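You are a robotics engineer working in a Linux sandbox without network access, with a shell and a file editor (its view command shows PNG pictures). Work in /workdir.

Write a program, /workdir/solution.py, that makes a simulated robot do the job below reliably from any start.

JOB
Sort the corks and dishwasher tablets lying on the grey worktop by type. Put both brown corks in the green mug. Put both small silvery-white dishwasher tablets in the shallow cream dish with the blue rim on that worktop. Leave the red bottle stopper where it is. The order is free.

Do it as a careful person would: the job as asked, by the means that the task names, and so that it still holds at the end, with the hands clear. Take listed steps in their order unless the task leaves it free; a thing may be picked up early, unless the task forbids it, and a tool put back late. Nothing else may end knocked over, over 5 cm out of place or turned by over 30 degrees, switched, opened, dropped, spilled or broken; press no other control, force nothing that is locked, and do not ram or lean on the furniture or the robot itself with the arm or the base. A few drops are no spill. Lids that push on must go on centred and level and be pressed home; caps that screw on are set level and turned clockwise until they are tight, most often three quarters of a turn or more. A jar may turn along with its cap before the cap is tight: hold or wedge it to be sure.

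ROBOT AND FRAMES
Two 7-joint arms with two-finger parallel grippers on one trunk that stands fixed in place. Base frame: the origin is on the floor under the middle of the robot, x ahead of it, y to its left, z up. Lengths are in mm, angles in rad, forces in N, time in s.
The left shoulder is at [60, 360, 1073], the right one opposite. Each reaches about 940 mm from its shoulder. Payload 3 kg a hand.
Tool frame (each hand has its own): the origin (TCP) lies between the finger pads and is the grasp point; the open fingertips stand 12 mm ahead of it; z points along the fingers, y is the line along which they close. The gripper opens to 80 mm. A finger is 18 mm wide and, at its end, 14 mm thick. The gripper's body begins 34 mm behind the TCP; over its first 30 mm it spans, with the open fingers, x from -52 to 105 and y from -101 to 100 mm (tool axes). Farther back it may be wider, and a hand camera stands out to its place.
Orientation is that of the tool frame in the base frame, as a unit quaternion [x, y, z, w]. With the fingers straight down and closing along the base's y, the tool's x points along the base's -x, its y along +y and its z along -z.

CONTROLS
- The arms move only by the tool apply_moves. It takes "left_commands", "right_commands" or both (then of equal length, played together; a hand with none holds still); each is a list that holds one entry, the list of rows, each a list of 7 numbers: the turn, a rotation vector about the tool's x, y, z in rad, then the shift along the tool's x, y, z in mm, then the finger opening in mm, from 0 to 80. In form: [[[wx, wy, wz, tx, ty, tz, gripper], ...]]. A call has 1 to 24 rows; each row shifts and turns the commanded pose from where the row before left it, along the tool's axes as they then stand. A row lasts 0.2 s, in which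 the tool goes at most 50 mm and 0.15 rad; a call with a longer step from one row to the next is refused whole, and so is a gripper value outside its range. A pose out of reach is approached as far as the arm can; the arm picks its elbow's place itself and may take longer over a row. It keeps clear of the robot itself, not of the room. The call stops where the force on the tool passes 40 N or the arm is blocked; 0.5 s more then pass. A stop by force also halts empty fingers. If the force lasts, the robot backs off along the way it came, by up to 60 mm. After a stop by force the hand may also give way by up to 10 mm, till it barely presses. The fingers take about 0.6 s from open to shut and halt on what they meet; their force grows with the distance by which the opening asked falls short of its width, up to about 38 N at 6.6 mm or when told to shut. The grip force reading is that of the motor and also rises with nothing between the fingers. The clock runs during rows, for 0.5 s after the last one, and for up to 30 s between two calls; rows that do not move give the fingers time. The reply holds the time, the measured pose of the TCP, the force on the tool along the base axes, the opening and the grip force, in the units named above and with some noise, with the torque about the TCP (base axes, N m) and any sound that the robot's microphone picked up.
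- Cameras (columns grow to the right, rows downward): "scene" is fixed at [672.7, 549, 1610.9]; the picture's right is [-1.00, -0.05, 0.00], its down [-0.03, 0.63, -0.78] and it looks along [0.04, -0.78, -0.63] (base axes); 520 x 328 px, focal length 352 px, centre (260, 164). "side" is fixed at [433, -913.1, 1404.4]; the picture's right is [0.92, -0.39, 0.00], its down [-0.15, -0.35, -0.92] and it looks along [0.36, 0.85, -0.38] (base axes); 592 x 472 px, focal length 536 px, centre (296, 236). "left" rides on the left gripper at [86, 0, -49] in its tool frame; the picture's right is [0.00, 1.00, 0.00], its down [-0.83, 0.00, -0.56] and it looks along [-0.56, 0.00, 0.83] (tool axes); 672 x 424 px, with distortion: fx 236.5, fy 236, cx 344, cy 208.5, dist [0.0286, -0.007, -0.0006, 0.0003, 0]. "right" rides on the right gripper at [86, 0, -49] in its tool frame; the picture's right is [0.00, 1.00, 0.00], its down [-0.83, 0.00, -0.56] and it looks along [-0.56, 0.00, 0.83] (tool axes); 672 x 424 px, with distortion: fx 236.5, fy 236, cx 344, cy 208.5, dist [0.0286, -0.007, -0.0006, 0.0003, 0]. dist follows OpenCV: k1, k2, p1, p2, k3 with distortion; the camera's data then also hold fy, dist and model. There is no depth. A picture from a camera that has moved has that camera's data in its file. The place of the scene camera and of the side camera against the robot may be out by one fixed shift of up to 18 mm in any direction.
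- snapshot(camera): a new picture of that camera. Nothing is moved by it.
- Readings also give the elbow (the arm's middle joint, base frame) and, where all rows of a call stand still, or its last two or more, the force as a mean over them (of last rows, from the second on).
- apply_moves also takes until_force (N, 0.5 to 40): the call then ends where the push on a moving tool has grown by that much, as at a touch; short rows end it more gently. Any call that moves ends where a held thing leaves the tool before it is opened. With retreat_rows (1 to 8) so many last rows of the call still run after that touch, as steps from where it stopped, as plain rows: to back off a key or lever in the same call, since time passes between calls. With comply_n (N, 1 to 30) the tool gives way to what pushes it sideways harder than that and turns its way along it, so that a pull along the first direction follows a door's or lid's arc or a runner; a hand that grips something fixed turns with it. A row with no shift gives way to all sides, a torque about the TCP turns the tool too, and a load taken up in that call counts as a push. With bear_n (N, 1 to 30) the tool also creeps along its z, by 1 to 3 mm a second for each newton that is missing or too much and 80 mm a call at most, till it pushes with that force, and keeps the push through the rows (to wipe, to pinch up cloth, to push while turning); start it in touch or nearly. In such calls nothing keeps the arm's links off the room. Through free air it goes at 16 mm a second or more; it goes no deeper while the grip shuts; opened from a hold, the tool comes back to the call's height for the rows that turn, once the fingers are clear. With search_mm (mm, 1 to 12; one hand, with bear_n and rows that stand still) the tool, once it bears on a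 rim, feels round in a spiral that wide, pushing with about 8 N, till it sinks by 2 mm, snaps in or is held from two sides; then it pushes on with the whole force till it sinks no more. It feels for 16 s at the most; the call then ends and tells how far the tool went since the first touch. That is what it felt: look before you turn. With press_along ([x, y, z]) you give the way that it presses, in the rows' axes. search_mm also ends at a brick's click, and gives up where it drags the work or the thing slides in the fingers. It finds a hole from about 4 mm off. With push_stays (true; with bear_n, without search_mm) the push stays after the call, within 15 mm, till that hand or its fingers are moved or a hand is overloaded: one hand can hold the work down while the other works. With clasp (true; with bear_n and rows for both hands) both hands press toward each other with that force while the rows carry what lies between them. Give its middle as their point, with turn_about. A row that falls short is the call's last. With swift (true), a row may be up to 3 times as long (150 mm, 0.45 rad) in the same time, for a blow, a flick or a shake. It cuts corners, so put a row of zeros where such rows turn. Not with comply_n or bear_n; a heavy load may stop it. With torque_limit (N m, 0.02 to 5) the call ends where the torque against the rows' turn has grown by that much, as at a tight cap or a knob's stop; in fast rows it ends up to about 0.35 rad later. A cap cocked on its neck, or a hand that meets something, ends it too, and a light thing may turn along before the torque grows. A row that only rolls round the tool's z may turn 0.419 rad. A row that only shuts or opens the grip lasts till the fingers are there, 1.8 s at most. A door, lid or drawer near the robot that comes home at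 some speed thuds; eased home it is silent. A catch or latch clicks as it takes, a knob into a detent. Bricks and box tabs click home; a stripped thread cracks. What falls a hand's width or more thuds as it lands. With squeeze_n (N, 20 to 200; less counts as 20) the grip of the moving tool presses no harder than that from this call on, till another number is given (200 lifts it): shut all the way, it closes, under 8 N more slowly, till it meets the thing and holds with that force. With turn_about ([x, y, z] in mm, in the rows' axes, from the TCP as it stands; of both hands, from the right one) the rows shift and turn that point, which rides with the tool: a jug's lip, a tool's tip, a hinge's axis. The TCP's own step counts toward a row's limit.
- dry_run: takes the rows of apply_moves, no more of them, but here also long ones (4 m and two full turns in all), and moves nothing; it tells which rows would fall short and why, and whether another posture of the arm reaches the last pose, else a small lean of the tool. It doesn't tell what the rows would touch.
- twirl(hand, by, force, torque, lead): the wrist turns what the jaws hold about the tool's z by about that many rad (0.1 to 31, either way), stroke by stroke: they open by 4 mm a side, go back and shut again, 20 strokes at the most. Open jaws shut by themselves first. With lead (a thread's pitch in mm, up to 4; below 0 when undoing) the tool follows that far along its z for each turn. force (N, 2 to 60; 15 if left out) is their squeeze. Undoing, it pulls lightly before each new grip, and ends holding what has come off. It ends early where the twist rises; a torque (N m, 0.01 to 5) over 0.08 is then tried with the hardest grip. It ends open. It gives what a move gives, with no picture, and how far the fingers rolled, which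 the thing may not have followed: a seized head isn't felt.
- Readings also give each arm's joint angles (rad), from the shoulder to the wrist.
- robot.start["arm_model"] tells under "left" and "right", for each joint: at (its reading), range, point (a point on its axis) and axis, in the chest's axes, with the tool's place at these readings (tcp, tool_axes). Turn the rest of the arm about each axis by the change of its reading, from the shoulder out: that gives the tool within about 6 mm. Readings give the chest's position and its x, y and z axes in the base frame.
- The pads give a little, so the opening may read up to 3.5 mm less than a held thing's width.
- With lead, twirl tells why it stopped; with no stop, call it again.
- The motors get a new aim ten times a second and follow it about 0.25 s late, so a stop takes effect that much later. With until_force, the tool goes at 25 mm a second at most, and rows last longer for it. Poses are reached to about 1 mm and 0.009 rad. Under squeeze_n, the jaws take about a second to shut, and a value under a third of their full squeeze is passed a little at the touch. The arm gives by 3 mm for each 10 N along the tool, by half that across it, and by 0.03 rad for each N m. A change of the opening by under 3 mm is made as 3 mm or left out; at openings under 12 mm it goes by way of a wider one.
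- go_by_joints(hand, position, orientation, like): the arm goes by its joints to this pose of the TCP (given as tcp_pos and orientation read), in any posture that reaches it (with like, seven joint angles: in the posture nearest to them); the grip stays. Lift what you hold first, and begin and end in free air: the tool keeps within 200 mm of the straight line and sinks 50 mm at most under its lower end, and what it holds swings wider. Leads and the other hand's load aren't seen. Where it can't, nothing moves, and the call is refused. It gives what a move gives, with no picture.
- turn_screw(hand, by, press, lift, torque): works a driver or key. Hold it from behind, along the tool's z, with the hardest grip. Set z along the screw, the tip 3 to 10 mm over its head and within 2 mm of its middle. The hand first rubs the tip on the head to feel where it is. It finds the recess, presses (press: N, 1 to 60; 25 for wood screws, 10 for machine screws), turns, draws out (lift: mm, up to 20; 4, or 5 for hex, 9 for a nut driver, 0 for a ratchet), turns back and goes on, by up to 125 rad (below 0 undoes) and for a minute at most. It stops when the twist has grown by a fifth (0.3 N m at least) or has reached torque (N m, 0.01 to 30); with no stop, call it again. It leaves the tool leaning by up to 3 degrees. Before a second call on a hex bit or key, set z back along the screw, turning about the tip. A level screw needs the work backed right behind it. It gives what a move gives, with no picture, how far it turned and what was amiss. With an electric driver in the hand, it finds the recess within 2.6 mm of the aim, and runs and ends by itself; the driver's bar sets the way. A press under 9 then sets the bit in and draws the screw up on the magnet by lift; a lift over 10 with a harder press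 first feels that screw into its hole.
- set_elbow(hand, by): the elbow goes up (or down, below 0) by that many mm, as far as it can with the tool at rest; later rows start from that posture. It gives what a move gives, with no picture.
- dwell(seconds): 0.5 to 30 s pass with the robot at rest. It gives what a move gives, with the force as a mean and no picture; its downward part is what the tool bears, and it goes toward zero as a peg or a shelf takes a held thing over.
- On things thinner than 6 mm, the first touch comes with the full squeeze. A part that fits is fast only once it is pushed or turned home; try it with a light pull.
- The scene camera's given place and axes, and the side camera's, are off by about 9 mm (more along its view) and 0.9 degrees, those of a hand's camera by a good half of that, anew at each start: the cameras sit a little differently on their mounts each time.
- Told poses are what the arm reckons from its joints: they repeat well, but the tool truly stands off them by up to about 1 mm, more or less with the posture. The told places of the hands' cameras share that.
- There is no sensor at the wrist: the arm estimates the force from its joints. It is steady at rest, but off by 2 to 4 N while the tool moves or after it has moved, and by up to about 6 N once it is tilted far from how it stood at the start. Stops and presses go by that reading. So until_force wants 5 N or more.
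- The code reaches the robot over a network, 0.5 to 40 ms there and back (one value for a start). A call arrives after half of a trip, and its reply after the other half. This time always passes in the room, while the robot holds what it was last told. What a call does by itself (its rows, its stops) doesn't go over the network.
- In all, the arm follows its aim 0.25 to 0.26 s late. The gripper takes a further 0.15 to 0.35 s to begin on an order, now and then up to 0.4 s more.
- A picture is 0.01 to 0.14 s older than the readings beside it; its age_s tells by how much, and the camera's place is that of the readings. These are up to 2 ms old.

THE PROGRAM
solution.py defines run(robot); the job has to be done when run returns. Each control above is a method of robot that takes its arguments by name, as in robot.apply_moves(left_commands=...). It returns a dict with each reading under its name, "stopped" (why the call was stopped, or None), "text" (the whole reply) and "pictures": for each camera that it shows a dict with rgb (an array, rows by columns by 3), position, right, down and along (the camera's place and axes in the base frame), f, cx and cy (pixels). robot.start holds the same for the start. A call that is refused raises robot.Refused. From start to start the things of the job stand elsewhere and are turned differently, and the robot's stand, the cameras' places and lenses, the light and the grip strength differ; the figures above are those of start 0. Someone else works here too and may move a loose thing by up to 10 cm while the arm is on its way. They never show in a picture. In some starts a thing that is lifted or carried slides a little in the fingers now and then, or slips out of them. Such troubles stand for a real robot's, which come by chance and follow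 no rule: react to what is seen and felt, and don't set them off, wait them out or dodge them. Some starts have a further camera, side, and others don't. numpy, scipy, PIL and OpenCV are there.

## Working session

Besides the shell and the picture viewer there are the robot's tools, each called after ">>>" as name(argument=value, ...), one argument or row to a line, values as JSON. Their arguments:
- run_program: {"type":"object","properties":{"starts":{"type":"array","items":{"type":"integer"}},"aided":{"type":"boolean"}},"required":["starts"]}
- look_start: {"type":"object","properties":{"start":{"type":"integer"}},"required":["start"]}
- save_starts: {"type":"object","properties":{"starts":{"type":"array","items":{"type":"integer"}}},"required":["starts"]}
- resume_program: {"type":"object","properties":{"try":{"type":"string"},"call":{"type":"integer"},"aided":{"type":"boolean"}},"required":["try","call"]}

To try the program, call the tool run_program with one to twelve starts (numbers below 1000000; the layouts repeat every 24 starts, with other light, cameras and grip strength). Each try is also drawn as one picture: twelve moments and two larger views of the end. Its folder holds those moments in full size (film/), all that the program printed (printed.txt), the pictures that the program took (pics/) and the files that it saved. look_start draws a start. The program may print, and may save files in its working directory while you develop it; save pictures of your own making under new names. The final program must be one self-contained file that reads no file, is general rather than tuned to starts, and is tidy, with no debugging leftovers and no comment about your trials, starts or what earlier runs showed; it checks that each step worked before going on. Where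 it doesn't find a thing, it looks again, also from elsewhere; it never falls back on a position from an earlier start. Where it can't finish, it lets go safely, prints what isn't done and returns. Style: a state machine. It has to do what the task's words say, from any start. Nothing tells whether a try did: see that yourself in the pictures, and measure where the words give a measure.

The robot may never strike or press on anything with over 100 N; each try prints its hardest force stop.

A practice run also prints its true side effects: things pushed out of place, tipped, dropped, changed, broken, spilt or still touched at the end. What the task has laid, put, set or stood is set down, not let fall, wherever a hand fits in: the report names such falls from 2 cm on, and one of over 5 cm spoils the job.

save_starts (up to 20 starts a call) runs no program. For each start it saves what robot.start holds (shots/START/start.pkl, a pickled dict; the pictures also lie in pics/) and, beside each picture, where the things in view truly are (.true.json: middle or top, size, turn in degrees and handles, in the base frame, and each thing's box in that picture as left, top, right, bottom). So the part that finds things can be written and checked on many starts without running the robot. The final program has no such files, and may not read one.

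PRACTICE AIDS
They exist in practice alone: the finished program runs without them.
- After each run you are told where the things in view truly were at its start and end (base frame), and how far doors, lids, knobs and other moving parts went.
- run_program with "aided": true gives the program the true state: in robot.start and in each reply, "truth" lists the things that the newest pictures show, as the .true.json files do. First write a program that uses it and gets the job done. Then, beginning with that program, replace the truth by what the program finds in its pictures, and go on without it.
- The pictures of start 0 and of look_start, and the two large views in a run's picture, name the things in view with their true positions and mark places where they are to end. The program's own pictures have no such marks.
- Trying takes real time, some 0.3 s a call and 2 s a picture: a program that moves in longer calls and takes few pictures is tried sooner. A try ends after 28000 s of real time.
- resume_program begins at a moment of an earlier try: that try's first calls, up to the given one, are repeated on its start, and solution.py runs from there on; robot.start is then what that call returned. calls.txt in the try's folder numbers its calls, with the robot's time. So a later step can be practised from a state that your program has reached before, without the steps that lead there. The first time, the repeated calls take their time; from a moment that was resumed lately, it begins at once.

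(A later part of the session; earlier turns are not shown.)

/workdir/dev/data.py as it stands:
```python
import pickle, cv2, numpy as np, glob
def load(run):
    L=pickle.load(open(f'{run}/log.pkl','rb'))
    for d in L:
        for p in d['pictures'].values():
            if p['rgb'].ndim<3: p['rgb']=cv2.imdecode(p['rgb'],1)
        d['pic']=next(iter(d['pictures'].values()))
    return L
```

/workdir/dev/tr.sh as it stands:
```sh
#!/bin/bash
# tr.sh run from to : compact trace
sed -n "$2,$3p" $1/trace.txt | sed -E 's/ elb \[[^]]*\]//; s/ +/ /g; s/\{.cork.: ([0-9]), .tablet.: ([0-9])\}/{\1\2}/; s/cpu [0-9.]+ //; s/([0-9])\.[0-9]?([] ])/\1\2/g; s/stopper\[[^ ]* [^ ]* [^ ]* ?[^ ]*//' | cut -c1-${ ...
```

```bash
cd /workdir; cat src/c_room.py src/d_plan.py src/e_arm.py
```

```text
# --------------------------------------------------------------------------------- obstacles

class Room:
    """The worktop's height, and the distance to whatever stands on it or hangs over it."""
    CELL = 6.0
    LOWEST = 30.0   # lower things are lost in the noise of the stereo depth
    TALL = 150.0    # taller things may go on upward, clear as glass or out of the picture

    def __init__(self, depth_maps):
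        self.level, self.edge = find_worktop(depth_maps)
        self.corner = np.array([460.0, -680.0, self.level])
        shape = (114, 170, 86)
        cells = np.float32(np.moveaxis(np.indices(shape), 0, -1) * self.CELL + self.corner)
        self.cells = cells.reshape(-1, shape[2], 3)
        solid, empty = np.zeros((2, *self.cells.shape[:2]), np.int8)
        for depth in depth_maps:
            behind = depth.behind(self.cells)
            solid += (behind > -1) & (behind < 45)
            empty += behind < -8
        high = self.cells[..., 2] > self.level + self.LOWEST
        self.solid = ((solid >= 2) & (solid > empty) & high).reshape(shape)
        self.measure()

    def leave_out(self, thing):
        """Take a thing out of the map, as its own shape is known better."""
        apart = np.linalg.norm(self.cells[..., :2] - thing.foot[:2], axis=-1)
        inside = (apart < thing.size[0] / 2 + 16) & (self.cells[..., 2] < thing.top + 25)
        self.solid &= ~inside.reshape(self.solid.shape)
        self.measure()

    def measure(self):
        labels, _ = ndimage.label(self.solid)
        self.solid &= (np.bincount(labels.ravel()) >= 40)[labels]
        upper = self.solid[..., int(self.TALL / self.CELL):]
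        upper[:] = np.logical_or.accumulate(upper, axis=2)
        self.field = np.float32((ndimage.distance_transform_edt(~self.solid) - 0.5) * self.CELL)

    def distance(self, points):
        index = (points - self.corner) / self.CELL
        inside = np.clip(index, 0, np.array(self.field.shape) - 1)
        within = ndimage.map_coordinates(self.field, np.moveaxis(inside, -1, 0), order=1)
        return within + np.linalg.norm(index - inside, axis=-1) * self.CELL

    def shows(self, view, thing):
        """Whether the thing is in the picture, and a small one has nothing in front of it."""
        if not in_picture(thing, view):
            return False
        way = view.place - thing.middle
        sight = thing.middle + np.arange(thing.size[0], np.linalg.norm(way), 6)[:, None] * unit(way)
        return thing.kind not in GOAL or (self.distance(sight) > 0).all()


# -------------------------------------------------------------------------- the arm's body

def balls(radius, *axes):
    centres = lattice(*axes)
    return np.c_[centres, np.full(len(centres), radius)]


# Balls (x, y, z, radius) that fill the hand, in the tool frame.
ACROSS = np.linspace(-89, 89, 11)
HAND = np.concatenate([
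    balls(13, (-9, 9), ACROSS, (-48,)), balls(13, (-13, 13), ACROSS, (-69,)),
    balls(13, (-17, 17), ACROSS, (-90,)),
    balls(15, (-39,), (-3, 3), (-62, -78)),                                 # the box on its back
    [[88, 0, -52, 19], [70, 0, -66, 9], [57, 0, -75, 9], [44, 0, -84, 9]],  # the camera
    balls(45, (0,), (0,), (-130, -160, -190, -220, -252)),
    balls(24, (-8, 8), (-48, -70), (-126,)), [[0, 56, -112, 14]]])
FINGER = np.concatenate([
    balls(4, (-5.5, 0, 5.5), (3.5, 10.5), (8, 1, -5)),
    balls(6, (-4, 4), (13,), (-12,)), balls(6, (-4, 4), (17,), (-21,)),
    balls(6, (-5, 5), (21,), (-30,))])
# Balls (along the forearm, to its left, radius) that fill the wrist, from the wrist's centre.
WRIST = np.array([[0, 0, 55], [0, 45, 55], [0, 82, 52], [-65, 77, 48], [-130, 48, 48],
                  [-195, 0, 60], [-270, 0, 60]], float)


def fingers(opening):
    left = FINGER + [0, opening / 2, 0, 0]
    return np.r_[left, left * [1, -1, 1, 1]]


def posture(poses):
    """With the elbow up: the wrist's centre, the forearm's direction and its left, and how much
    the joints have to spare."""
    axes = tool_axes(poses)
    z = axes[..., 2]
    flange = poses[..., :3] - HAND_LENGTH * z
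    forearm = outward = unit((flange - SHOULDER) * [1, 1, 0])
    for _ in range(2):
        offset = unit(forearm - dot(forearm, z) * z)
        wrist = flange - WRIST_OFFSET * offset
        reach = np.linalg.norm(wrist - SHOULDER, axis=-1, keepdims=True)
        corner = (FOREARM ** 2 + reach ** 2 - UPPER_ARM ** 2) / (2 * FOREARM * reach)
        pitch = (np.arcsin((wrist - SHOULDER)[..., 2:] / reach)
                 - np.arccos(np.clip(corner, -1, 1)) - FOREARM_KINK)
        forearm = np.cos(pitch) * unit((wrist - SHOULDER) * [1, 1, 0]) + np.sin(pitch) * [0, 0, 1]
    bend = np.arccos(np.clip(dot(forearm, z), -1, 1)) * np.sign(dot(offset, outward))
    left = np.cross(offset, z)
    about = poses[..., 3:4] - np.arctan2(outward[..., 1:2], outward[..., :1])
    spin = np.arctan2(-dot(axes[..., 0], left), -dot(axes[..., 0], offset))
    spin = about + wrapped(spin - about)
    spare = [UPPER_ARM + FOREARM - reach, reach - 300, 25 * (bend - 0.19),
             100 * (rad(191) - spin), 100 * (spin - rad(-102))]
    return wrist, forearm, left, np.min(spare, 0)[..., 0]


def placed(points, poses):
    """Points of the tool frame in the base frame, for each pose."""
    return points[:, :3] @ np.swapaxes(tool_axes(poses), -1, -2) + poses[..., None, :3]


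def body(poses, tip):
    """Centres and radii of the balls at the tip, of the hand and of the wrist, for each pose."""
    wrist, forearm, left, _ = posture(poses)
    arm = (wrist[..., None, :] + WRIST[:, :1] * forearm[..., None, :]
           + WRIST[:, 1:2] * left[..., None, :])
    hand = np.r_[tip, HAND]
    return np.concatenate([placed(hand, poses), arm], -2), np.r_[hand[:, 3], WRIST[:, 2]]


# ---------------------------------------------------------------------------------- planning

# Gaps to the room, to the known things and to the worktop, and what the joints have to spare.
WISHED_GAPS = np.array([35.0, 14.0, 10.0, 5.0])
LEAST_GAPS = np.array([2.0, 2.0, 2.0, 1.0])
IMPOSSIBLE = 1000.0
LIFT = 40.0     # a load is carried low, so that it cannot fall far
POSE_SPREAD = np.array([1, 1, 1, 0.006, 0.004, 0.004])
RANDOM = np.random.default_rng(0)


@dataclass(eq=False)
class Visit:
    """A pose at which the fingers take or leave a thing, and the one from which they go in."""
    pose: np.ndarray
    hover: np.ndarray
    opening: float
    cost: float

    def raised(self, height):
        """The pose on the way between the two that is so much higher than the lower one."""
        way = self.hover - self.pose
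        return self.pose + way * min(height / way[2], 1)


class Load:
    """A thing in the fingers, and how it lies in the tool frame."""

    def __init__(self, thing, pose):
        axes = tool_axes(pose)
        squared = thing.yaw + wrapped(pose[3] - thing.yaw, np.pi / 2)
        corners = (Thing(thing.kind, thing.size, thing.foot, squared).corners() - pose[:3]) @ axes
        self.corners = corners - [0, corners[:, 1].mean(), 0]
        self.thing, self.middle, self.up = thing, self.corners.mean(0), UP @ axes
        self.width = np.ptp(corners[:, 1])

    def tip(self, opening):
        """The balls of the fingers and of the thing."""
        return np.r_[fingers(opening), np.c_[self.corners, np.zeros(len(self.corners))]]


def minimise(cost, seeds, spread, rounds=30):
    """The cheapest point that differential evolution from the seeds finds, and its cost."""
    points, costs = seeds, cost(seeds)
    for scale in np.geomspace(0.33, 0.03, rounds):
        best = np.argsort(costs)[:10]
        a, b, c = points[RANDOM.choice(best, (3, 30))]
        children = a + 0.7 * (b - c) + scale * spread * RANDOM.laplace(size=a.shape)
        points, costs = np.r_[points[best], children], np.r_[costs[best], cost(children)]
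    return points[costs.argmin()], costs.min()


def distance_between(one, two):
    """About how far the hand's corners travel between two poses."""
    return norm((two - one) * [1, 1, 1, 100, 150, 150])


class Planner:
    """Chooses poses and paths that keep the arm clear of the room and of the given things."""

    def __init__(self, room, things):
        self.room, self.things = room, things

    def gaps(self, poses, tip, landing=False):
        """The four gaps for each pose.  When landing, the tip may reach down to the worktop."""
        centres, radii = body(poses, tip)
        bottoms = centres[..., 2] - radii
        to_things = np.full(bottoms.shape, WISHED_GAPS[1])
        for thing in self.things:
            near = (bottoms < thing.top + 15) & (norm(centres[..., :2] - thing.foot[:2]) - radii
                                                 < thing.size[0] / 2 + 22)
            gap = thing.distance(centres[near]) - np.broadcast_to(radii, near.shape)[near]
            to_things[near] = np.minimum(to_things[near], gap)
        to_worktop = bottoms[..., len(tip):] - 20 if landing else bottoms - self.room.LOWEST
        return np.stack([(self.room.distance(centres) - radii).min(-1), to_things.min(-1),
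                         to_worktop.min(-1) - self.room.level, posture(poses)[3]], -1)

    def crowding(self, poses, tip, landing=False, least=LEAST_GAPS):
        """Nought where all gaps are as wished, a hundred for each that closes."""
        gaps = self.gaps(poses, tip, landing)
        return (100 * (np.maximum(1 - gaps / WISHED_GAPS, 0) ** 2).sum(-1)
                + IMPOSSIBLE * (gaps < least).any(-1))

    def way_in(self, poses, hovers, tip):
        return self.crowding(np.linspace(poses, hovers, 5), tip, landing=True).max(0)

    def path(self, start, end, tip, carrying):
        """Poses joined by straight moves.  A load stays low and over the worktop."""
        least = np.minimum(LEAST_GAPS, self.gaps(np.array([start, end]), tip).min(0) - 1)
        ends = self.crowding(np.array([start, end]), tip, least=least).max()
        if self.crowding(np.linspace(start, end, 60), tip, least=least).max() <= 1.1 * ends + 2:
            return [end]

        def cost(vias, samples=10):
            stops = np.concatenate(np.broadcast_arrays(start, vias[:, :6], vias[:, 6:], end), 1)
            stops = stops.reshape(-1, 4, 6)
            poses = np.linspace(stops[:, :-1], stops[:, 1:], samples, axis=2)
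            trouble = self.crowding(poses, tip, least=least)
            if carrying:
                trouble += 0.1 * (poses[..., 2] - self.room.level)
                trouble += 0.3 * np.maximum(self.room.edge + 80 - poses[..., 0], 0)
            lengths = distance_between(stops[:, :-1], stops[:, 1:])
            return trouble.max((1, 2)) + (lengths * (5 + trouble.mean(2))).sum(1) / 100

        seeds = np.array([
            np.r_[shifted(start + share * (end - start), [-back, 0, up]),
                  shifted(end - share * (end - start), [-back_at_end, 0, up])]
            for share, back, back_at_end, up in lattice((0, 0.3), (0, 90, 200), (0, 90, 200, 320),
                                                        (0, 70))])
        for samples in (10, 25):
            vias, _ = minimise(lambda v: cost(v, samples), seeds, np.tile(60 * POSE_SPREAD, 2), 70)
            stops = np.array([start, vias[:6], vias[6:], end])
            if self.crowding(np.linspace(stops[:-1], stops[1:], 50), tip,
                             least=least).max() < IMPOSSIBLE:
                return list(stops[1:])
        raise Hindered("no clear path")

    def grasp(self, thing, yaw_now, tried):
        """The best way to take a thing, unlike the poses that have been tried; or None."""
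        cork = thing.kind == "cork"
        options = []
        for crosswise, skew in lattice((0, 1), rad([0, -15, 15])):
            turn, tilt, along = lattice(np.arange(-2, 3) * np.pi, rad(np.arange(-45, 20, 7.5)),
                                        (-7, 0, 7) if thing.size[0] > 30 else (0,)).T
            yaw = wrapped(thing.yaw, np.pi) + crosswise * np.pi / 2 + skew + turn
            width, length = thing.size[:2] if crosswise else thing.size[1::-1]
            opening = width + 18 + (0 if thing.upright_round else length * abs(np.sin(skew)))
            height = np.maximum(12 * np.cos(tilt) + 9 * np.abs(np.sin(tilt)) + 2.5,
                                thing.size[2] - 12)
            offset = along * (not crosswise) - 6 * np.sin(tilt)
            places = thing.foot + offset[:, None] * heading(yaw) + height[:, None] * UP
            poses = make_pose(places, yaw, tilt)
            hovers = shifted(poses, -75 * tool_axes(poses)[..., 2])
            # A cork that juts out toward the camera adds to the reach at the mug.
            liked_yaw, liked_tilt, liked_along = (np.pi, rad(-22), 7) if cork else (yaw_now, 0, 0)
            costs = (self.way_in(poses, hovers, fingers(opening)) + 40 * abs(skew)
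                     + crosswise * (25 if cork else 6) + 1.5 * np.abs(yaw - liked_yaw)
                     + 10 * np.abs(tilt - liked_tilt) + 0.7 * np.abs(along - liked_along))
            for pose in tried:
                costs += 15 * (distance_between(poses, pose) < 30)
            i = costs.argmin()
            options.append(Visit(poses[i], hovers[i], opening, costs[i]))
        best = min(options, key=lambda visit: visit.cost)
        return best if best.cost < IMPOSSIBLE else None

    def release_in_mug(self, load, mug):
        """The lowest safe pose that has the load wholly within the rim; or None."""
        opening = load.width + 7
        tip = load.tip(opening)

        def visits(plans):
            poses = shifted(plans, mug.foot + mug.size[2] * UP - tool_axes(plans) @ load.middle)
            rise = np.maximum(40 - plans[:, 2:3], 10)
            return poses, shifted(poses, rise * (UP - 0.3 * tool_axes(poses)[..., 2] * [1, 1, 0]))

        def cost(plans):
            poses, hovers = visits(plans)
            spread = norm(placed(load.corners, poses)[..., :2] - mug.foot[:2]).max(1)
            spare = mug.size[0] / 2 - MUG_WALL - spread
            askance = norm(placed(CAMERA[None], hovers)[:, 0, :2] - mug.foot[:2])
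            centres, radii = body(np.linspace(poses, hovers, 4), tip)
            gap = (mug.distance(centres) - radii).min((0, 2))
            return (self.way_in(poses, hovers, tip) + plans[:, 2] + np.maximum(askance - 30, 0)
                    + 2 * np.maximum(10 - spare, 0) ** 2 + 8 * np.maximum(7 - gap, 0) ** 2
                    + IMPOSSIBLE * (np.minimum(spare, gap) < 2))

        yaw, tilt, height = lattice(rad(range(135, 226, 15)), rad(range(-55, -10, 10)), (0, 25)).T
        plan, price = minimise(cost, make_pose(height[:, None] * UP, yaw, tilt),
                               np.array([6, 6, 12, 0.25, 0.15, 0.15]))
        pose, hover = visits(plan[None])
        return Visit(pose[0], hover[0], opening, price) if price < IMPOSSIBLE else None

    def release_in_dish(self, load, dish, contents, yaw_now):
        """A pose that sets the load down in the dish, with room for two; or None."""
        opening = load.width + 8
        tip = load.tip(opening)

        def visits(plans):
            poses = shifted(plans, dish.foot + 7 * UP - tool_axes(plans) @ load.middle)
            poses = shifted(poses, 40 * UP)
            poses[:, 2] -= (dish.distance(placed(tip, poses)) - tip[:, 3]).min(1) - 1.5
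            way = UP - tool_axes(poses)[..., 2]
            rise = dish.foot[2] + LIFT + 2 - placed(load.corners, poses)[..., 2:].min(1)
            return poses, shifted(poses, rise * way / way[:, 2:])

        def cost(plans):
            poses, hovers = visits(plans)
            height = placed(load.middle[None], poses)[:, 0, 2] - dish.foot[2]
            slant = np.arccos(np.clip((tool_axes(poses) @ load.up)[:, 2], -1, 1))
            off_middle = norm(plans[:, :2])
            centres, radii = body(np.linspace(poses, hovers, 8), tip)
            squeeze = sum(np.maximum(5 + radii - thing.distance(centres), 0).max((0, 2))
                          for thing in contents)
            return (self.way_in(poses, hovers, tip) + 2 * height + 60 * slant + 4 * squeeze ** 2
                    + (0.3 if contents else 2) * np.abs(off_middle - 20)
                    + IMPOSSIBLE * (off_middle > 34) + 1.5 * np.abs(plans[:, 3] - yaw_now))

        own_tilt = np.arctan2(-load.up[0], -load.up[2])
        yaw, tilt, side = lattice(rad(range(-90, 226, 20)), own_tilt + rad([-30, -15, 0, 15]),
                                  (-21, 21)).T
        plan, price = minimise(cost, make_pose(side[:, None] * heading(yaw), yaw, tilt),
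                               np.array([6, 6, 0, 0.2, 0.1, 0.1]))
        pose, hover = visits(plan[None])
        return Visit(pose[0], hover[0], opening, price) if price < IMPOSSIBLE else None

    def lookout(self, spot, plumb, tip, yaw_now):
        """A clear pose from which the camera looks at the spot: from above, or plumb above."""
        ahead = CAMERA + 220 * np.array([-0.47, 0, 0.88])

        def cost(poses):
            aim, camera = np.moveaxis(placed(np.array([ahead, CAMERA]), poses), 1, 0)
            askance = np.maximum(norm((camera - spot)[:, :2]) - 12, 0)
            return (self.crowding(poses, tip) + 0.15 * norm(aim - spot)
                    + (1.0 if plumb else 0.1) * askance + 2 * np.abs(poses[:, 3] - yaw_now))

        yaw, tilt, back = lattice(rad(range(-90, 211, 30)), rad([-45, -25, 0]), (0, 100, 200)).T
        seeds = make_pose(spot - back[:, None] * [1, 0, 0], yaw, tilt)
        seeds = shifted(seeds, -tool_axes(seeds) @ ahead)
        pose, price = minimise(cost, seeds, 40 * POSE_SPREAD, 60)
        if price >= IMPOSSIBLE:
            raise Hindered("no clear place to look from")
        return pose


# ------------------------------------------------------------------------------------ moving

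def rows_to(start, end, opening, step):
    """One call's rows of a straight move, with a rest at the end, and whether they get there."""
    turn = abs(end[3] - start[3]) + norm(end[4:] - start[4:])
    count = int(max(norm(end[:3] - start[:3]) / step, turn / 0.12)) + 1
    poses = np.r_[np.linspace(start, end, count + 1), [end]][:25]
    axes = tool_axes(poses)
    back = np.swapaxes(axes[:-1], 1, 2)
    turns = Rotation.from_matrix(back @ axes[1:]).as_rotvec()
    shifts = (back @ np.diff(poses[:, :3], axis=0)[..., None])[..., 0]
    return np.c_[turns, shifts, np.full(len(turns), opening)].tolist(), count <= 24


def read_pose(reply, hand, near_yaw):
    axes = Rotation.from_quat(reply[hand + "_orientation"]).as_matrix()
    return pose_of(reply[hand + "_tcp_pos"], axes, near_yaw)


class Arm:
    """The right arm, with its fingers and its camera."""
    SQUEEZE = 25.0
    TOUCH = 7.0

    def __init__(self, robot):
        self.robot, self.mount = robot, np.zeros(6)
        self.pose = read_pose(robot.start, "right", 0.8)
        self.opening = self.width = OPEN
        self.load = None

    def tip(self, opening=0.0):
        """The balls of the load and of the fingers, at their present or a wider opening."""
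        return self.load.tip(self.width) if self.load else fingers(max(self.width, opening))

    def look(self):
        picture = self.robot.snapshot(camera="right")["pictures"]["right"]
        view = View(picture, self.pose, self.width, self.load.corners if self.load else None)
        view.set_mount(self.mount)
        return view

    def play(self, rows, near_yaw, **options):
        reply = self.robot.apply_moves(right_commands=[rows], **options)
        self.pose, self.width = read_pose(reply, "right", near_yaw), reply["right_width"]
        return reply["stopped"]

    def set_fingers(self, opening):
        self.opening = float(opening)
        self.play([[0.0] * 6 + [self.opening]] * 4, self.pose[3], squeeze_n=self.SQUEEZE)

    def try_move(self, target, step=30.0, **options):
        """Go straight to the pose, or as far as it goes; returns the distance that is left."""
        for _ in range(4):
            rows, last = rows_to(self.pose, target, self.opening, step)
            midway = self.pose[3] + np.clip(target[3] - self.pose[3], -3, 3) / 2
            stopped = self.play(rows, midway, **options)
            if self.load and stopped:
                self.set_fingers(0)
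            if self.load and self.width < self.load.width - 9:
                self.load = None
                raise Slipped
            if last or stopped:
                break
        return distance_between(self.pose, target)

    def move(self, target, step=30.0):
        """Go straight to the pose; where that fails, go back."""
        start = self.pose
        if distance_between(start, target) > 4 and self.try_move(target, step) > 10:
            self.try_move(start, step)
            raise Hindered("the arm did not arrive")

    def feel_to(self, target):
        """Go slowly to the pose, ending at a touch; returns the distance that is left."""
        return self.try_move(target, 4.0, until_force=self.TOUCH)

    def take(self, load):
        """Shut the fingers; True if they hold something of the right width, else they open."""
        opening = self.opening
        self.set_fingers(0)
        if -5 < self.width - load.width < 9:
            self.load = load
        else:
            self.set_fingers(opening)
        return self.load is not None

    def let_go(self, opening):
        opening = min(max(opening, self.width + 7), OPEN)
        self.load = None
        self.set_fingers(opening)
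        if self.width < opening - 4:
            self.set_fingers(opening)


def park_left_arm(robot):
    start, end = read_pose(robot.start, "left", 0.0), make_pose(np.array([420, 380, 1250]), 0, 0)
    robot.apply_moves(left_commands=[rows_to(start, end, OPEN, 35.0)[0]])
```

```bash
cd /workdir; cat src/f_sorter.py src/z_hook.py
```

```text
# ------------------------------------------------------------------------- the state machine

# Poses close to the robot: a sweep for the stereo depth, and views from other sides.
SWEEP = [make_pose(np.array([540, y, 1220]), 0, rad(18)) for y in range(-440, 121, 80)]
ROUND_VIEWS = [make_pose(np.array(place), rad(yaw), rad(tilt)) for place, yaw, tilt in (
    ((580, -60, 1120), -45, 0), ((600, -170, 1150), 0, -20), ((580, -280, 1120), 45, 0),
    ((580, -320, 1180), 140, -30), ((580, -100, 1180), 180, -35))]
REST = make_pose(np.array([520, -250, 1200]), rad(90), 0)
STRAY = 100         # how far someone else may move a thing
MOST_TRIES = 14     # to fetch things of one kind
MOST_CARRIES = 5    # with one load
MOST_SURVEYS = 2


class State(enum.Enum):
    """Each state is the method of Sorter with that name, which returns the next state."""
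    SURVEY = "survey"
    CHOOSE = "choose"
    APPROACH = "approach"
    GRASP = "grasp"
    CARRY = "carry"
    RELEASE = "release"
    CHECK = "check"
    RECOVER = "recover"
    SEARCH = "search"
    PUT_BACK = "put_back"
    REVIEW = "review"
    RETIRE = "retire"
    END = "end"


class Sorter:
    def __init__(self, robot):
        self.robot, self.arm, self.room = robot, Arm(robot), None
        self.things = []                        # all that is known to stand on the worktop
        self.zones = []                         # where the mug may be, if it has been moved
        self.spots = {}                         # for each kind, where it is yet to be looked for
        self.sorted, self.tries = dict.fromkeys(GOAL, 0), dict.fromkeys(GOAL, 0)
        self.tried_grasps = []
        self.target = self.pick = self.sought = self.way_out = None
        self.carries = self.surveys = 0
        self.reviewed = False

    def run(self):
        state = State.SURVEY
        while state is not State.END:
            try:
                state = getattr(self, state.value)()
            except Slipped:
                state = State.RECOVER
            except (Hindered, self.robot.Refused) as trouble:
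                print(f"Trouble in step {state.value}: {trouble}")
                state = self.after_trouble(state)
        for kind, count in self.sorted.items():
            if count < WANTED:
                print(f"Not done: {WANTED - count} {kind}(s) not seen in the {GOAL[kind]}.")

    def after_trouble(self, state):
        if state is State.RETIRE or self.room is None:
            return State.END
        if state is State.PUT_BACK:
            return State.RETIRE
        return State.CARRY if self.arm.load else State.CHOOSE

    # What is known.

    def known(self, kind):
        return next((thing for thing in self.things if thing.kind == kind), None)

    def goal(self):
        return self.known(GOAL[self.target.kind])

    def loose(self, kind):
        goal = self.known(GOAL[kind])
        return [thing for thing in self.things
                if thing.kind == kind and not (goal and goal.holds(thing))]

    def forget(self, thing):
        self.things = [old for old in self.things if old is not thing]

    def notice(self, seen):
        """Put things on the list, in place of what was believed of them."""
        for thing in seen:
            self.things = [old for old in self.things if old.kind != thing.kind
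                           or (old.kind in GOAL and old.gap_to(thing) > STRAY / 2)]
            if thing.kind == "mug":
                self.zones = [Thing("zone", np.add(thing.size, [2 * STRAY] * 2 + [0]), thing.foot)]
        self.things += seen

    def take_in(self, views, near=None, within=0):
        """Notice the corks and tablets that the views show, and what else is new or has moved."""
        for kind in SIZES:
            seen = find(kind, views, self.room, near, within)
            old = self.known(kind)
            if kind in GOAL:
                self.notice(seen[:WANTED])
            elif seen and (old is None or has_moved(old, seen[0], views)):
                self.notice(seen[:1])
                self.room.leave_out(seen[0])

    def look_afresh(self, thing, view):
        """Forget a thing, and notice what the view shows as far round it as it may have strayed."""
        self.forget(thing)
        self.take_in([view], thing.foot, STRAY + 30)
        self.spots[thing.kind].sort(key=lambda spot: norm(spot - thing.foot))

    def spots_all_over(self):
        depths = self.room.edge + np.array([110, 300])
        return list(lattice(depths, (-350, -100, 120), (self.room.level,)))

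    # Plans and moves.

    def planner(self, *without):
        return Planner(self.room, [thing for thing in self.things if thing not in without])

    def wary_planner(self):
        return Planner(self.room, self.things + self.zones)

    def grasps(self, kind):
        """For each loose thing of this kind that can be taken, the way to take it and the thing."""
        options = [(self.planner(thing).grasp(thing, self.arm.pose[3], self.tried_grasps), thing)
                   for thing in self.loose(kind)]
        return [(pick, thing) for pick, thing in options if pick]

    def plan_release(self):
        load, goal = self.arm.load, self.goal()
        if goal.kind == "mug":
            return self.planner(goal).release_in_mug(load, goal)
        contents = [thing for thing in self.things if thing is not goal and goal.holds(thing)]
        return self.planner(goal, *contents).release_in_dish(load, goal, contents, self.arm.pose[3])

    def travel(self, pose, opening=OPEN):
        """Go to the pose by a clear path; empty fingers take on the opening."""
        self.come_out()
        arm, planner = self.arm, self.wary_planner()
        tip = arm.tip(opening)
        if planner.crowding(np.array([arm.pose, pose]), tip).max() >= IMPOSSIBLE:
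            planner = self.planner()
        path = planner.path(arm.pose, pose, tip, bool(arm.load))
        if not arm.load:
            arm.opening = float(opening)
        for stop in path:
            arm.move(stop)
        if not arm.load and abs(arm.width - opening) > 4:
            arm.set_fingers(opening)

    def go_in(self, visit):
        """Feel the way to the visit's pose; returns the distance that is left."""
        self.travel(visit.hover, visit.opening)
        self.way_out = visit.hover
        return self.arm.feel_to(visit.pose)

    def come_out(self):
        if self.way_out is not None:
            self.arm.try_move(self.way_out, 15.0)
        self.way_out = None

    def look_down_on(self, spot, plumb=False):
        arm = self.arm
        self.travel(self.wary_planner().lookout(spot, plumb, arm.tip(OPEN), arm.pose[3]))
        return arm.look()

    # The states.

    def survey(self):
        """Calibrate the camera, map the room and find the things."""
        self.surveys += 1
        if self.room is None:
            park_left_arm(self.robot)
        else:
            self.travel(SWEEP[0])
        views = []
        for pose in SWEEP + ROUND_VIEWS:
            self.arm.try_move(pose, 40.0)
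            views.append(self.arm.look())
        self.arm.mount = calibrate(views)
        for view in views:
            view.set_mount(self.arm.mount)
        self.room = Room([DepthMap(*views[i:i + 2]) for i in range(len(SWEEP) - 1)])
        self.things, self.spots = [], {kind: self.spots_all_over() for kind in SIZES}
        self.take_in(views)
        # The feet of flat things tell the worktop's height more finely than the stereo does.
        flat = self.loose("tablet") + [thing for thing in self.things if thing.kind == "dish"]
        self.room.level = np.median([thing.foot[2] for thing in flat] + [self.room.level])
        return State.CHOOSE

    def choose(self):
        """Choose the thing that is easiest to take, or what to look for."""
        kinds = [kind for kind in GOAL if self.tries[kind] < MOST_TRIES]
        options = [option for kind in kinds if self.known(GOAL[kind])
                   for option in self.grasps(kind)]
        if options:
            self.pick, self.target = min(options, key=lambda option: option[0].cost)
            return State.APPROACH
        missing = [kind if self.known(GOAL[kind]) else GOAL[kind]
                   for kind in kinds if self.sorted[kind] < WANTED]
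        self.sought = next((kind for kind in missing if self.spots[kind]), None)
        if self.sought:
            return State.SEARCH
        if missing and self.surveys < MOST_SURVEYS:
            return State.SURVEY
        return State.RETIRE if self.reviewed else State.REVIEW

    def approach(self):
        """Go over the thing and see whether it is still there."""
        expected = self.target
        self.tries[expected.kind] += 1
        self.tried_grasps.append(self.pick.pose)
        self.travel(self.pick.hover, self.pick.opening)
        self.tried_grasps.pop()
        self.look_afresh(expected, self.arm.look())
        self.target = next((thing for thing in self.loose(expected.kind)
                            if thing.gap_to(expected) < 10), None)
        return State.GRASP if self.target else State.CHOOSE

    def grasp(self):
        """Go down, take the thing and lift it."""
        arm, target = self.arm, self.target
        self.pick = self.planner(target).grasp(target, arm.pose[3], self.tried_grasps)
        if self.pick is None:
            return State.CHOOSE
        self.tried_grasps.append(self.pick.pose)
        if self.go_in(self.pick) < 6 and arm.take(Load(target, arm.pose)):
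            self.forget(target)
            self.way_out = self.pick.raised(LIFT + 2)
        self.come_out()
        self.carries = 0
        return State.CARRY if arm.load else State.CHOOSE

    def carry(self):
        """Take the load over its goal and see whether that is still there."""
        expected = self.goal()
        if expected is None:
            self.sought = GOAL[self.target.kind]
            return State.SEARCH if self.spots[self.sought] else State.PUT_BACK
        self.carries += 1
        place = self.plan_release()
        if place is None or self.carries > MOST_CARRIES:
            return State.PUT_BACK
        self.travel(place.hover)
        view = self.arm.look()
        goal = find_again(expected, view)
        if goal is None:
            self.look_afresh(expected, view)
            return State.CARRY
        self.notice([goal])
        return State.RELEASE if goal.gap_to(expected) < 8 else State.CARRY

    def release(self):
        """Lower the load into its goal and let go."""
        place = self.plan_release()
        if place and self.go_in(place) < 16:
            self.arm.let_go(place.opening)
        self.come_out()
        return State.CARRY if self.arm.load else State.CHECK

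    def check(self):
        """Count what lies in the goal, from elsewhere too if the last thing does not show."""
        kind = self.target.kind
        self.arm.set_fingers(OPEN)
        count = self.count_sorted(self.arm.look())
        if count <= self.sorted[kind]:
            count = max(count, self.count_sorted(self.look_down_on(self.goal().foot, plumb=True)))
        self.sorted[kind] = count
        return State.CHOOSE

    def count_sorted(self, view):
        goal = find_again(self.goal(), view)
        if goal is None:
            return 0
        if goal.kind == "mug":
            return corks_in(goal, view)
        tablets = list(filter(goal.holds, find("tablet", [view], self.room, goal.foot, 60)))
        self.notice(tablets)
        return len(tablets)

    def recover(self):
        """After a slip, look where the thing has fallen; that may be into its goal."""
        kind, fell = self.target.kind, np.r_[self.arm.pose[:2], self.room.level]
        print(f"The {kind} slipped out of the fingers.")
        self.spots[kind] = sorted(self.spots_all_over(), key=lambda spot: norm(spot - fell))
        self.take_in([self.look_down_on(fell)], fell, 250)
        near_goal = self.goal() and norm(self.goal().foot - fell) < STRAY
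        return State.CHECK if near_goal else State.CHOOSE

    def search(self):
        """Look at the next spot where the missing thing may be."""
        spot = self.spots[self.sought].pop(0)
        self.take_in([self.look_down_on(spot)], spot, 250)
        return State.CARRY if self.arm.load else State.CHOOSE

    def put_back(self):
        """Set the load down where it was taken."""
        self.go_in(self.pick)
        self.arm.let_go(self.pick.opening)
        self.notice([self.target])
        self.come_out()
        return State.CHOOSE

    def review(self):
        """Look over the whole worktop for a cork or tablet that is not in its place."""
        self.reviewed = True
        views = []
        for pose in ROUND_VIEWS[:1:-1]:
            self.travel(pose)
            views.append(self.arm.look())
        self.take_in(views)
        return State.CHOOSE

    def retire(self):
        """Set down what may still be held, and move clear."""
        arm = self.arm
        if arm.load:
            self.way_out = arm.pose
            arm.feel_to(shifted(arm.pose, (self.room.level - arm.pose[2]) * UP))
            arm.let_go(0)
        self.travel(REST)
        return State.END


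def run(robot):
    Sorter(robot).run()


# ===== development hook (not in the final file) =====
import pickle, time, traceback
_T, _S = [], []
def _p(*a): _T.append(' '.join(map(str, a)))
np.set_printoptions(precision=1, suppress=True, linewidth=220)
def _show(p): return np.r_[p[:3], np.degrees(p[3:])].round().astype(int)
def _th(t): return f"{t.kind}{t.foot}/{np.degrees(t.yaw):.0f}/h{t.size[2]}/{t.score:.2f}"
class _Spy:
    def __init__(s, r):
        s.r, s.start, s.Refused, s.last, s.log, s.calls, s.tag, s.S = r, r.start, r.Refused, r.start, [], [], '', None
    def apply_moves(s, **k):
        a = s.S.arm; drop = False
        if 'right_commands' in k and a.load and INJ.get('drop') and len(k['right_commands'][0]) > 3 and k['right_commands'][0][0][6] == 0 and s.tag in ('grasp', 'carry', 'release') and 'squeeze_n' not in k:
            rows = k['right_commands'][0]
            if s.rng.random() < INJ['drop'] * len(rows) * (0.3 if s.tag == 'release' else 1) and s.drops < INJ.get('most', 3):
                s.drops += 1; drop = True; n = int(s.rng.integers(1, min(len(rows) - 2, 15))); w = a.load.width + 14
                k = dict(k, right_commands=[rows[:n] + [r[:6] + [w] for r in rows[n:n + 3]] + [[0] * 6 + [w]] * 2])
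        if 'right_commands' in k and a.load and s.tag == 'release' and s.rng.random() < INJ.get('hover', 0) and not getattr(a.load, 'tested', 0):
            drop = True; k = dict(right_commands=[[[0] * 6 + [a.load.width + 14]] * 4])
        if a.load and s.tag == 'release': a.load.tested = 1
        s.last = o = s.r.apply_moves(**k)
        if drop:
            o = dict(o, stopped='injected drop'); _S.append('!drop' + str(np.int32(o['right_tcp_pos'])))
        s.calls.append((s.tag, k, {a: b for a, b in o.items() if a != 'pictures'}))
        h = 'right' if 'right_commands' in k else 'left'
        _p(f"    #{len(s.calls)+len(s.log)} t={o['time']} n={len(k[h+'_commands'][0])}", _show(read_pose(o, h, 1.0)), 'w', o[h+'_width'], o[h+'_grip_force'], 'F', o[h+'_ft_force'], 'elb', o[h+'_elbow'], 'STOP ' + str(o['stopped']) + ' | ' + o['text'][-300:].replace('\n', ' ') if o['stopped'] else '', {a: b for a, b in o.items() if 'sound' in a or 'heard' in a} or '')
        return o
    def snapshot(s, **k):
        o = s.r.snapshot(**k)
        d = dict(o); d['pictures'] = {a: dict(b) for a, b in o['pictures'].items()}
        for p in d['pictures'].values(): p['rgb'] = cv2.imencode('.png', np.asarray(p['rgb']))[1]
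        a = s.S.arm
        d.update(tag=s.tag, state={x: y for x, y in s.last.items() if x != 'pictures'}, mount=a.mount, load=a.load.corners if a.load else None, level=s.S.room.level if s.S.room else None, things=[(t.kind, t.size, t.foot, t.yaw) for t in s.S.things])
        s.log.append(d); _p('    snap', len(s.log) - 1)
        return o
def run(robot):
    spy = _Spy(robot); S = spy.S = Sorter(spy)
    rng = spy.rng = np.random.default_rng(int(np.asarray(robot.start['pictures']['right']['rgb']).sum())); spy.drops = 0; done = []
    def jolt(t):
        return t.foot + rng.uniform(25, 100) * heading(rng.uniform(0, 7))
    def inject(name):
        if name == 'approach' and done.count(S.target.kind) < 2 and rng.random() < INJ.get('shift', 0) and (not done or done[-1] != 'just'):
            t = S.target; old = t.foot
            for _ in range(20):
                t.foot = jolt(t); p = S.planner(t).grasp(t, S.arm.pose[3], [])
                if p and t.foot[0] > S.room.edge + 25 and all(t.gap_to(o) > 60 for o in S.things if o is not t):
                    S.pick = p; done.extend([t.kind, 'just']); _S.append('!' + t.kind + str(np.int32(t.foot - old)[:2])); return
                t.foot = old
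        if name == 'grasp' and done and done[-1] == 'just': done.pop()
        if name == 'carry' and S.goal() and S.goal().kind not in done and rng.random() < INJ.get('goal', 0):
            t = S.goal(); old = t.foot
            for _ in range(12):
                t.foot = jolt(t)
                if S.plan_release(): S.notice([t]); done.append(t.kind); _S.append('!' + t.kind + str(np.int32(t.foot - old)[:2])); return
                t.foot = old
    def wrap(name):
        f = getattr(S, name)
        def g():
            inject(name)
            spy.tag = name; t = time.process_time(); _p('>>', name); _S.append(name[:3].upper() if name in ('search', 'put_back', 'recover', 'survey') else name[:2])
            r = f()
            _p('  ->', r.name, f'cpu {time.process_time()-t:.1f}', S.sorted, *([_th(t) for t in S.things] if name not in ('choose', 'release', 'grasp') else []), ('target ' + _th(S.target) + f' pick {_show(S.pick.pose)} {S.pick.cost:.0f}') if name in ('choose', 'grasp') and S.target and S.pick else '', f'level {S.room.level:.1f} edge {S.room.edge:.0f} mount {S.arm.mount*[1,1,1,57,57,57]}' if name == 'survey' else '')
            return r
        setattr(S, name, g)
    for st in State:
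        if st is not State.END: wrap(st.value)
    try: S.run()
    except Exception: print(traceback.format_exc())
    print(' '.join(_S)); open('trace.txt', 'w').write('\n'.join(_T))
    pickle.dump(spy.log, open('log.pkl', 'wb')); pickle.dump(spy.calls, open('calls.pkl', 'wb'))
```

```bash
cd /workdir; cat runs/013_start112/printed.txt | cut -c1-700; W=220 bash dev/tr.sh runs/013_start112 150 215
```

```text
The cork slipped out of the fingers.
The cork slipped out of the fingers.
The cork slipped out of the fingers.
solution.py:443: RuntimeWarning: All-NaN slice encountered
  red, brown = (np.nanmedian([view.read_at(cue, core) for view in views])
Not done: 1 cork(s) not seen in the mug.
SUR ch ap gr ca re ch ch ap gr ca re ch ch !cork[14 41] ap ch ap gr ca !drop[ 858 -375 1036] REC ch ch ap gr ca re ch ch !cork[-59 -10] ap ch ap gr ch ap gr ch ap gr ch ap gr ch ap gr ch ap gr ca !drop[ 856 -368  976] REC ch ap gr !mug[-82  43] ca ca !drop[ 941 -403 1038] REC ch ch SEA ch SEA ch SEA ch SEA ch SEA ch SEA ch SUR ch SEA ch SEA ch SEA ch SEA ch SEA ch SEA ch re ch re
 -> CHOOSE {12}  dish[728 20 890]/0/h23/0.85 tablet[708 26 891]/-18/h15/0.90 tablet[743 14 891]/-20/h15/0.90 cork[ 844 -349 891]/-92/h24/0.52 mug[ 949 -405 897]/0/h95/0.84 
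>> choose
 -> APPROACH {12} target cork[ 844 -349 891]/-92/h24/0.52 pick [ 845 -350 906 103 0 0] 66 
>> approach
 #98 t=199 n=16 [ 840 -354 975 83 27 5] w 41 0 F [3.0, 1.4, 0] 
 #99 t=200 n=3 [ 838 -353 984 87 22 6] w 41 0 F [1.1, 0.3, 1] 
 #100 t=201 n=5 [ 785 -353 981 88 0 0] w 41 0 F [0.7, 1.5, 0] 
 snap 28
 -> CHOOSE {12}  dish[728 20 890]/0/h23/0.85 tablet[708 26 891]/-18/h15/0.90 tablet[743 14 891]/-20/h15/0.90 mug[ 949 -405 897]/0/h95/0.84 cork[ 844 -349 891]/-90/h24/0.63 
>> choose
 -> APPROACH {12} target cork[ 844 -349 891]/-90/h24/0.63 pick [ 845 -350 906 105 0 0] 62 
>> approach
 #102 t=203 n=4 [ 844 -349 979 105 0 0] w 52 0 F [-1.1, -0.3, -0] 
 snap 29
 -> GRASP {12}  dish[728 20 890]/0/h23/0.85 tablet[708 26 891]/-18/h15/0.90 tablet[743 14 891]/-20/h15/0.90 mug[ 949 -405 897]/0/h95/0.84 cork[ 845 -349 891]/-90/h24/0.66 
>> grasp
 #104 t=208 n=20 [ 847 -348 918 105 0 0] w 52 0 F [-1.2, 0.9, 1] STOP stopped in row 18 (right hand): the force on the tool changed by as much as was asked; the commanded pose now lies on the row's line, as far along as 
 #105 t=210 n=6 [ 846 -350 980 105 0 0] w 52 0 F [1.0, 1.5, 0] 
 -> CHOOSE {12} target cork[ 845 -349 891]/-90/h24/0.66 pick [ 846 -350 906 105 0 0] 69 
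>> choose
 -> APPROACH {12} target cork[ 845 -349 891]/-90/h24/0.66 pick [ 846 -350 906 105 0 0] 84 
>> approach
 snap 30
 -> GRASP {12}  dish[728 20 890]/0/h23/0.85 tablet[708 26 891]/-18/h15/0.90 tablet[743 14 891]/-20/h15/0.90 mug[ 949 -405 897]/0/h95/0.84 cork[ 845 -349 891]/-90/h24/0.66 
>> grasp
 #107 t=214 n=20 [ 846 -350 918 105 0 0] w 52 0 F [-1.1, 0.5, 2] STOP stopped in row 18 (right hand): the force on the tool changed by as much as was asked; the commanded pose now lies on the row's line, as far along as 
 #108 t=216 n=6 [ 845 -350 981 105 0 0] w 52 0 F [-1.1, 0.0, 0] 
 -> CHOOSE {12} target cork[ 845 -349 891]/-90/h24/0.66 pick [ 846 -350 906 105 0 0] 84 
>> choose
 -> APPROACH {12} target cork[ 845 -349 891]/-90/h24/0.66 pick [ 846 -350 906 105 0 0] 99 
>> approach
 snap 31
 -> GRASP {12}  dish[728 20 890]/0/h23/0.85 tablet[708 26 891]/-18/h15/0.90 tablet[743 14 891]/-20/h15/0.90 mug[ 949 -405 897]/0/h95/0.84 cork[ 845 -350 891]/-90/h24/0.66 
>> grasp
 #110 t=221 n=20 [ 845 -349 918 105 0 0] w 52 0 F [1.2, 0.6, 1] STOP stopped in row 19 (right hand): the force on the tool changed by as much as was asked; the commanded pose now lies on the row's line, as far along as t
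 #111 t=223 n=6 [ 846 -350 980 105 -1 0] w 52 0 F [1.1, 1.2, -0] 
 -> CHOOSE {12} target cork[ 845 -350 891]/-90/h24/0.66 pick [ 846 -350 906 105 0 0] 97 
>> choose
 -> APPROACH {12} target cork[ 845 -350 891]/-90/h24/0.66 pick [ 846 -350 906 105 0 0] 112 
>> approach
 snap 32
 -> GRASP {12}  dish[728 20 890]/0/h23/0.85 tablet[708 26 891]/-18/h15/0.90 tablet[743 14 891]/-20/h15/0.90 mug[ 949 -405 897]/0/h95/0.84 cork[ 845 -349 891]/-90/h24/0.66 
>> grasp
 #113 t=228 n=20 [ 847 -350 919 105 0 0] w 52 0 F [-0.4, 1.7, 2] STOP stopped in row 18 (right hand): the force on the tool changed by as much as was asked; the commanded pose now lies on the row's line, as far along as 
 #114 t=230 n=6 [ 845 -350 980 105 0 0] w 52 0 F [0.1, 0.0, 0] 
 -> CHOOSE {12} target cork[ 845 -349 891]/-90/h24/0.66 pick [ 846 -350 906 105 0 0] 114 
>> choose
 -> APPROACH {12} target cork[ 845 -349 891]/-90/h24/0.66 pick [ 844 -350 908 15 14 4] 126 
>> approach
 #115 t=234 n=17 [ 825 -355 981 15 14 4] w 68 0 F [0.4, 1.0, -0] 
 snap 33
 -> GRASP {12}  dish[728 20 890]/0/h23/0.85 tablet[708 26 891]/-18/h15/0.90 tablet[743 14 891]/-20/h15/0.90 mug[ 949 -405 897]/0/h95/0.84 cork[ 846 -349 891]/-95/h24/0.60 
>> grasp
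 #117 t=238 n=16 [ 845 -342 980 100 0 0] w 52 0 F [-0.5, 1.1, 1] 
 #118 t=242 n=20 [ 846 -343 918 99 0 0] w 52 0 F [-0.5, 1.1, 1] STOP stopped in row 19 (right hand): the force on the tool changed by as much as was asked; the commanded pose now lies on the row's line, as far along as t
 #119 t=244 n=6 [ 845 -341 980 100 0 0] w 52 0 F [-0.3, 0.9, -0] 
 -> CHOOSE {12} target cork[ 846 -349 891]/-95/h24/0.60 pick [ 845 -342 906 100 0 0] 148 
>> choose
 -> APPROACH {12} target cork[ 846 -349 891]/-95/h24/0.60 pick [ 845 -342 906 100 0 0] 163 
>> approach
 snap 34
 -> GRASP {12}  dish[728 20 890]/0/h23/0.85 tablet[708 26 891]/-18/h15/0.90 tablet[743 14 891]/-20/h15/0.90 mug[ 949 -405 897]/0/h95/0.84 cork[ 845 -349 891]/-90/h24/0.65 
>> grasp
 #121 t=249 n=16 [ 826 -355 980 15 15 4] w 68 0 F [1.8, -0.2, 1] 
 #122 t=253 n=20 [ 844 -350 909 15 15 4] w 68 0 F [0.1, 2.1, 0] 
 #123 t=255 n=4 [ 844 -350 909 15 15 4] w 47 24 F [0.1, 2.3, 0] 
```

```bash
cd /workdir; cat dev/common.py; cat dev/rm.py; ls runs/013_start112 runs/013_start112/pics | head -40; W=220 bash dev/tr.sh runs/013_start112 118 150
```

```text
import sys; sys.path.insert(0,'dev')
from data import *; from sol import *; from mont import mont
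import os, time
np.set_printoptions(precision=1,suppress=True,linewidth=200)
def mkview(d):
    st=d['state']; pose=pose_of(np.array(st['right_tcp_pos']),Rotation.from_quat(st['right_orientation']).as_matrix(),.8)
    return View(d['pic'],pose,st['right_width'])
def getviews(run,ncal=10):
    L=load(run); V=[mkview(d) for d in L]; f=run+'/cal2.npy'
    if not os.path.exists(f): np.save(f,calibrate(V[:ncal]))
    m=np.load(f)
    for v in V: v.set_mount(m)
    return L,V
NAMES={'cork':'cork','dishwasher detergent tablet':'tablet','mug':'mug','dishwasher tablet dish':'dish'}
def truths(T):
    out=[]
    for t in T:
        k=NAMES.get(t['name'])
        if not k: continue
        c=np.array(t['centre'],float); y=np.radians(t['yaw'])
        if k=='mug': c[:2]-=19.5*heading(y)[:2]
        if k=='cork': y+=np.pi/2
        out.append(Thing(k,SIZES[k][0],c-[0,0,SIZES[k][0][2]/2-(.5 if k=='tablet' else -.5 if k in('dish','mug') else 0)],y))
    return out
def draw(v,things,col=(0,0,255),sc=2,im=None,mask=True):
    if im is None:
        im=cv2.resize(v.rgb[...,::-1],None,fx=sc,fy=sc,interpolation=cv2.INTER_CUBIC)
        if mask:
            cs,_=cv2.findContours(cv2.resize(1-v.clear,None,fx=sc,fy=sc),cv2.RETR_LIST,cv2.CHAIN_APPROX_SIMPLE); cv2.drawContours(im,cs,-1,(255,255,0),1)
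    for t in things:
        p,n=outline(t,v); px=(v.project(p)[0]+.5)*sc-.5
        for q in px: cv2.circle(im,tuple(np.int32(np.round(q))),1,col,-1)
    return im
def logview(d,m=None):
    st=d['state']; pose=pose_of(np.array(st['right_tcp_pos']),Rotation.from_quat(st['right_orientation']).as_matrix(),.8)
    v=View(d['pic'],pose,st['right_width'],d['load']); v.set_mount(d['mount'] if m is None else m); return v
def runviews(run):
    L=load(run); m=L[-1]['mount']; return L,[logview(d,m) for d in L]
def crop(im,c,r):
    im=cv2.copyMakeBorder(im,r,r,r,r,0); x,y=np.clip(np.int32(c),0,[im.shape[1]-2*r,im.shape[0]-2*r]); return im[y:y+2*r,x:x+2*r]
import sys; sys.path.insert(0,'dev')
from common import *
import pickle
def room_of(run):
    f=run+'/room.pkl'
    if not os.path.exists(f):
        L,V=runviews(run)
        room=Room([DepthMap(*V[i:i+2]) for i in range(len(SWEEP)-1)])
        things=[Thing(*t) for t in L[13]['things']]; room.level=L[13]['level']
        for t in things:
            if t.kind in('mug','stopper'): room.leave_out(t)
        pickle.dump((room.__dict__,[(t.kind,t.size,t.foot,t.yaw) for t in things]),open(f,'wb'))
    d,T=pickle.load(open(f,'rb')); room=Room.__new__(Room); room.__dict__.update(d)
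    return room,[Thing(*t) for t in T]
runs/013_start112:
calls.pkl
calls.txt
film
film.png
log.pkl
pics
printed.txt
solution.py
trace.txt

runs/013_start112/pics:
000_left.json
000_left.png
000_right.json
000_right.png
000_scene.json
000_scene.png
000_side.json
000_side.png
003_right.json
003_right.png
006_right.json
006_right.png
008_right.json
008_right.png
010_right.json
010_right.png
012_right.json
012_right.png
015_right.json
015_right.png
017_right.json
017_right.png
019_right.json
019_right.png
022_right.json
022_right.png
024_right.json
024_right.png
 #78 t=153 n=12 [ 886 -353 1037 144 12 17] w 79 0 F [2.1, 1.4, 0] 
 snap 24
 -> CHOOSE {02} mug[ 943 -404 895]/0/h95/0.74  dish[728 20 890]/0/h23/0.85 tablet[708 26 891]/-18/h15/0.90 tablet[743 14 891]/-20/h15/0.90 cork[ 727 -380 891]/2/h24/0.64 cork[ 844 -349 891]/-92/h24/0.52 
>> choose
 -> APPROACH {02} target cork[ 727 -380 891]/2/h24/0.64 pick [ 719 -379 908 167 15 -3] 12 
>> approach
 #80 t=158 n=8 [ 824 -368 1028 109 11 8] w 52 0 F [1.0, 1.9, -1] 
 #81 t=161 n=9 [ 710 -376 983 158 14 3] w 52 0 F [1.5, 2.1, 1] 
 #82 t=162 n=4 [ 700 -374 980 167 14 -3] w 52 0 F [1.6, 1.1, -1] 
 snap 25
 -> GRASP {02} mug[ 943 -404 895]/0/h95/0.74  dish[728 20 890]/0/h23/0.85 tablet[708 26 891]/-18/h15/0.90 tablet[743 14 891]/-20/h15/0.90 cork[ 844 -349 891]/-92/h24/0.52 cork[ 727 -380 891]/0/h24/0.69 
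>> grasp
 #84 t=164 n=4 [ 700 -381 980 180 15 0] w 41 0 F [0.6, 1.4, 0] 
 #85 t=169 n=20 [ 719 -381 909 180 15 0] w 41 0 F [1.3, 0.0, 0] 
 #86 t=171 n=4 [ 719 -381 909 180 15 0] w 22 25 F [1.2, 0.0, 0] 
 #87 t=172 n=4 [ 708 -380 949 180 15 0] w 22 25 F [0.5, 1.4, -1] 
 -> CARRY {02} target cork[ 727 -380 891]/0/h24/0.69 pick [ 719 -381 908 180 15 0] 9 
>> carry
 #88 t=179 n=8 [ 768 -380 1027 147 27 2] w 22 25 F [0.7, 1.3, 0] 
 #89 t=180 n=6 [ 876 -373 1024 123 22 7] w 22 24 F [1.9, 0.6, 1] 
 #90 t=183 n=11 [ 932 -402 1033 168 34 -7] w 22 24 F [-1.0, 1.2, 1] 
 snap 26
 -> RELEASE {02}  dish[728 20 890]/0/h23/0.85 tablet[708 26 891]/-18/h15/0.90 tablet[743 14 891]/-20/h15/0.90 cork[ 844 -349 891]/-92/h24/0.52 mug[ 949 -405 897]/0/h95/0.84 
>> release
 #92 t=184 n=2 [ 935 -401 1035 167 34 -6] w 22 24 F [-0.5, -0.1, 1] 
 #93 t=186 n=8 [ 940 -401 1011 166 33 -7] w 22 24 F [1.5, 0.0, 0] 
 #94 t=188 n=4 [ 940 -401 1011 166 33 -7] w 31 0 F [2.0, 0.4, 0] {'heard': 'thud'}
 #95 t=189 n=3 [ 935 -401 1035 167 34 -6] w 31 0 F [2.1, 0.4, 0] 
 -> CHECK {02} 
>> check
 #96 t=192 n=4 [ 935 -401 1035 167 34 -6] w 79 0 F [2.0, 0.4, 0] 
 snap 27
 -> CHOOSE {12}  dish[728 20 890]/0/h23/0.85 tablet[708 26 891]/-18/h15/0.90 tablet[743 14 891]/-20/h15/0.90 cork[ 844 -349 891]/-92/h24/0.52 mug[ 949 -405 897]/0/h95/0.84 
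```

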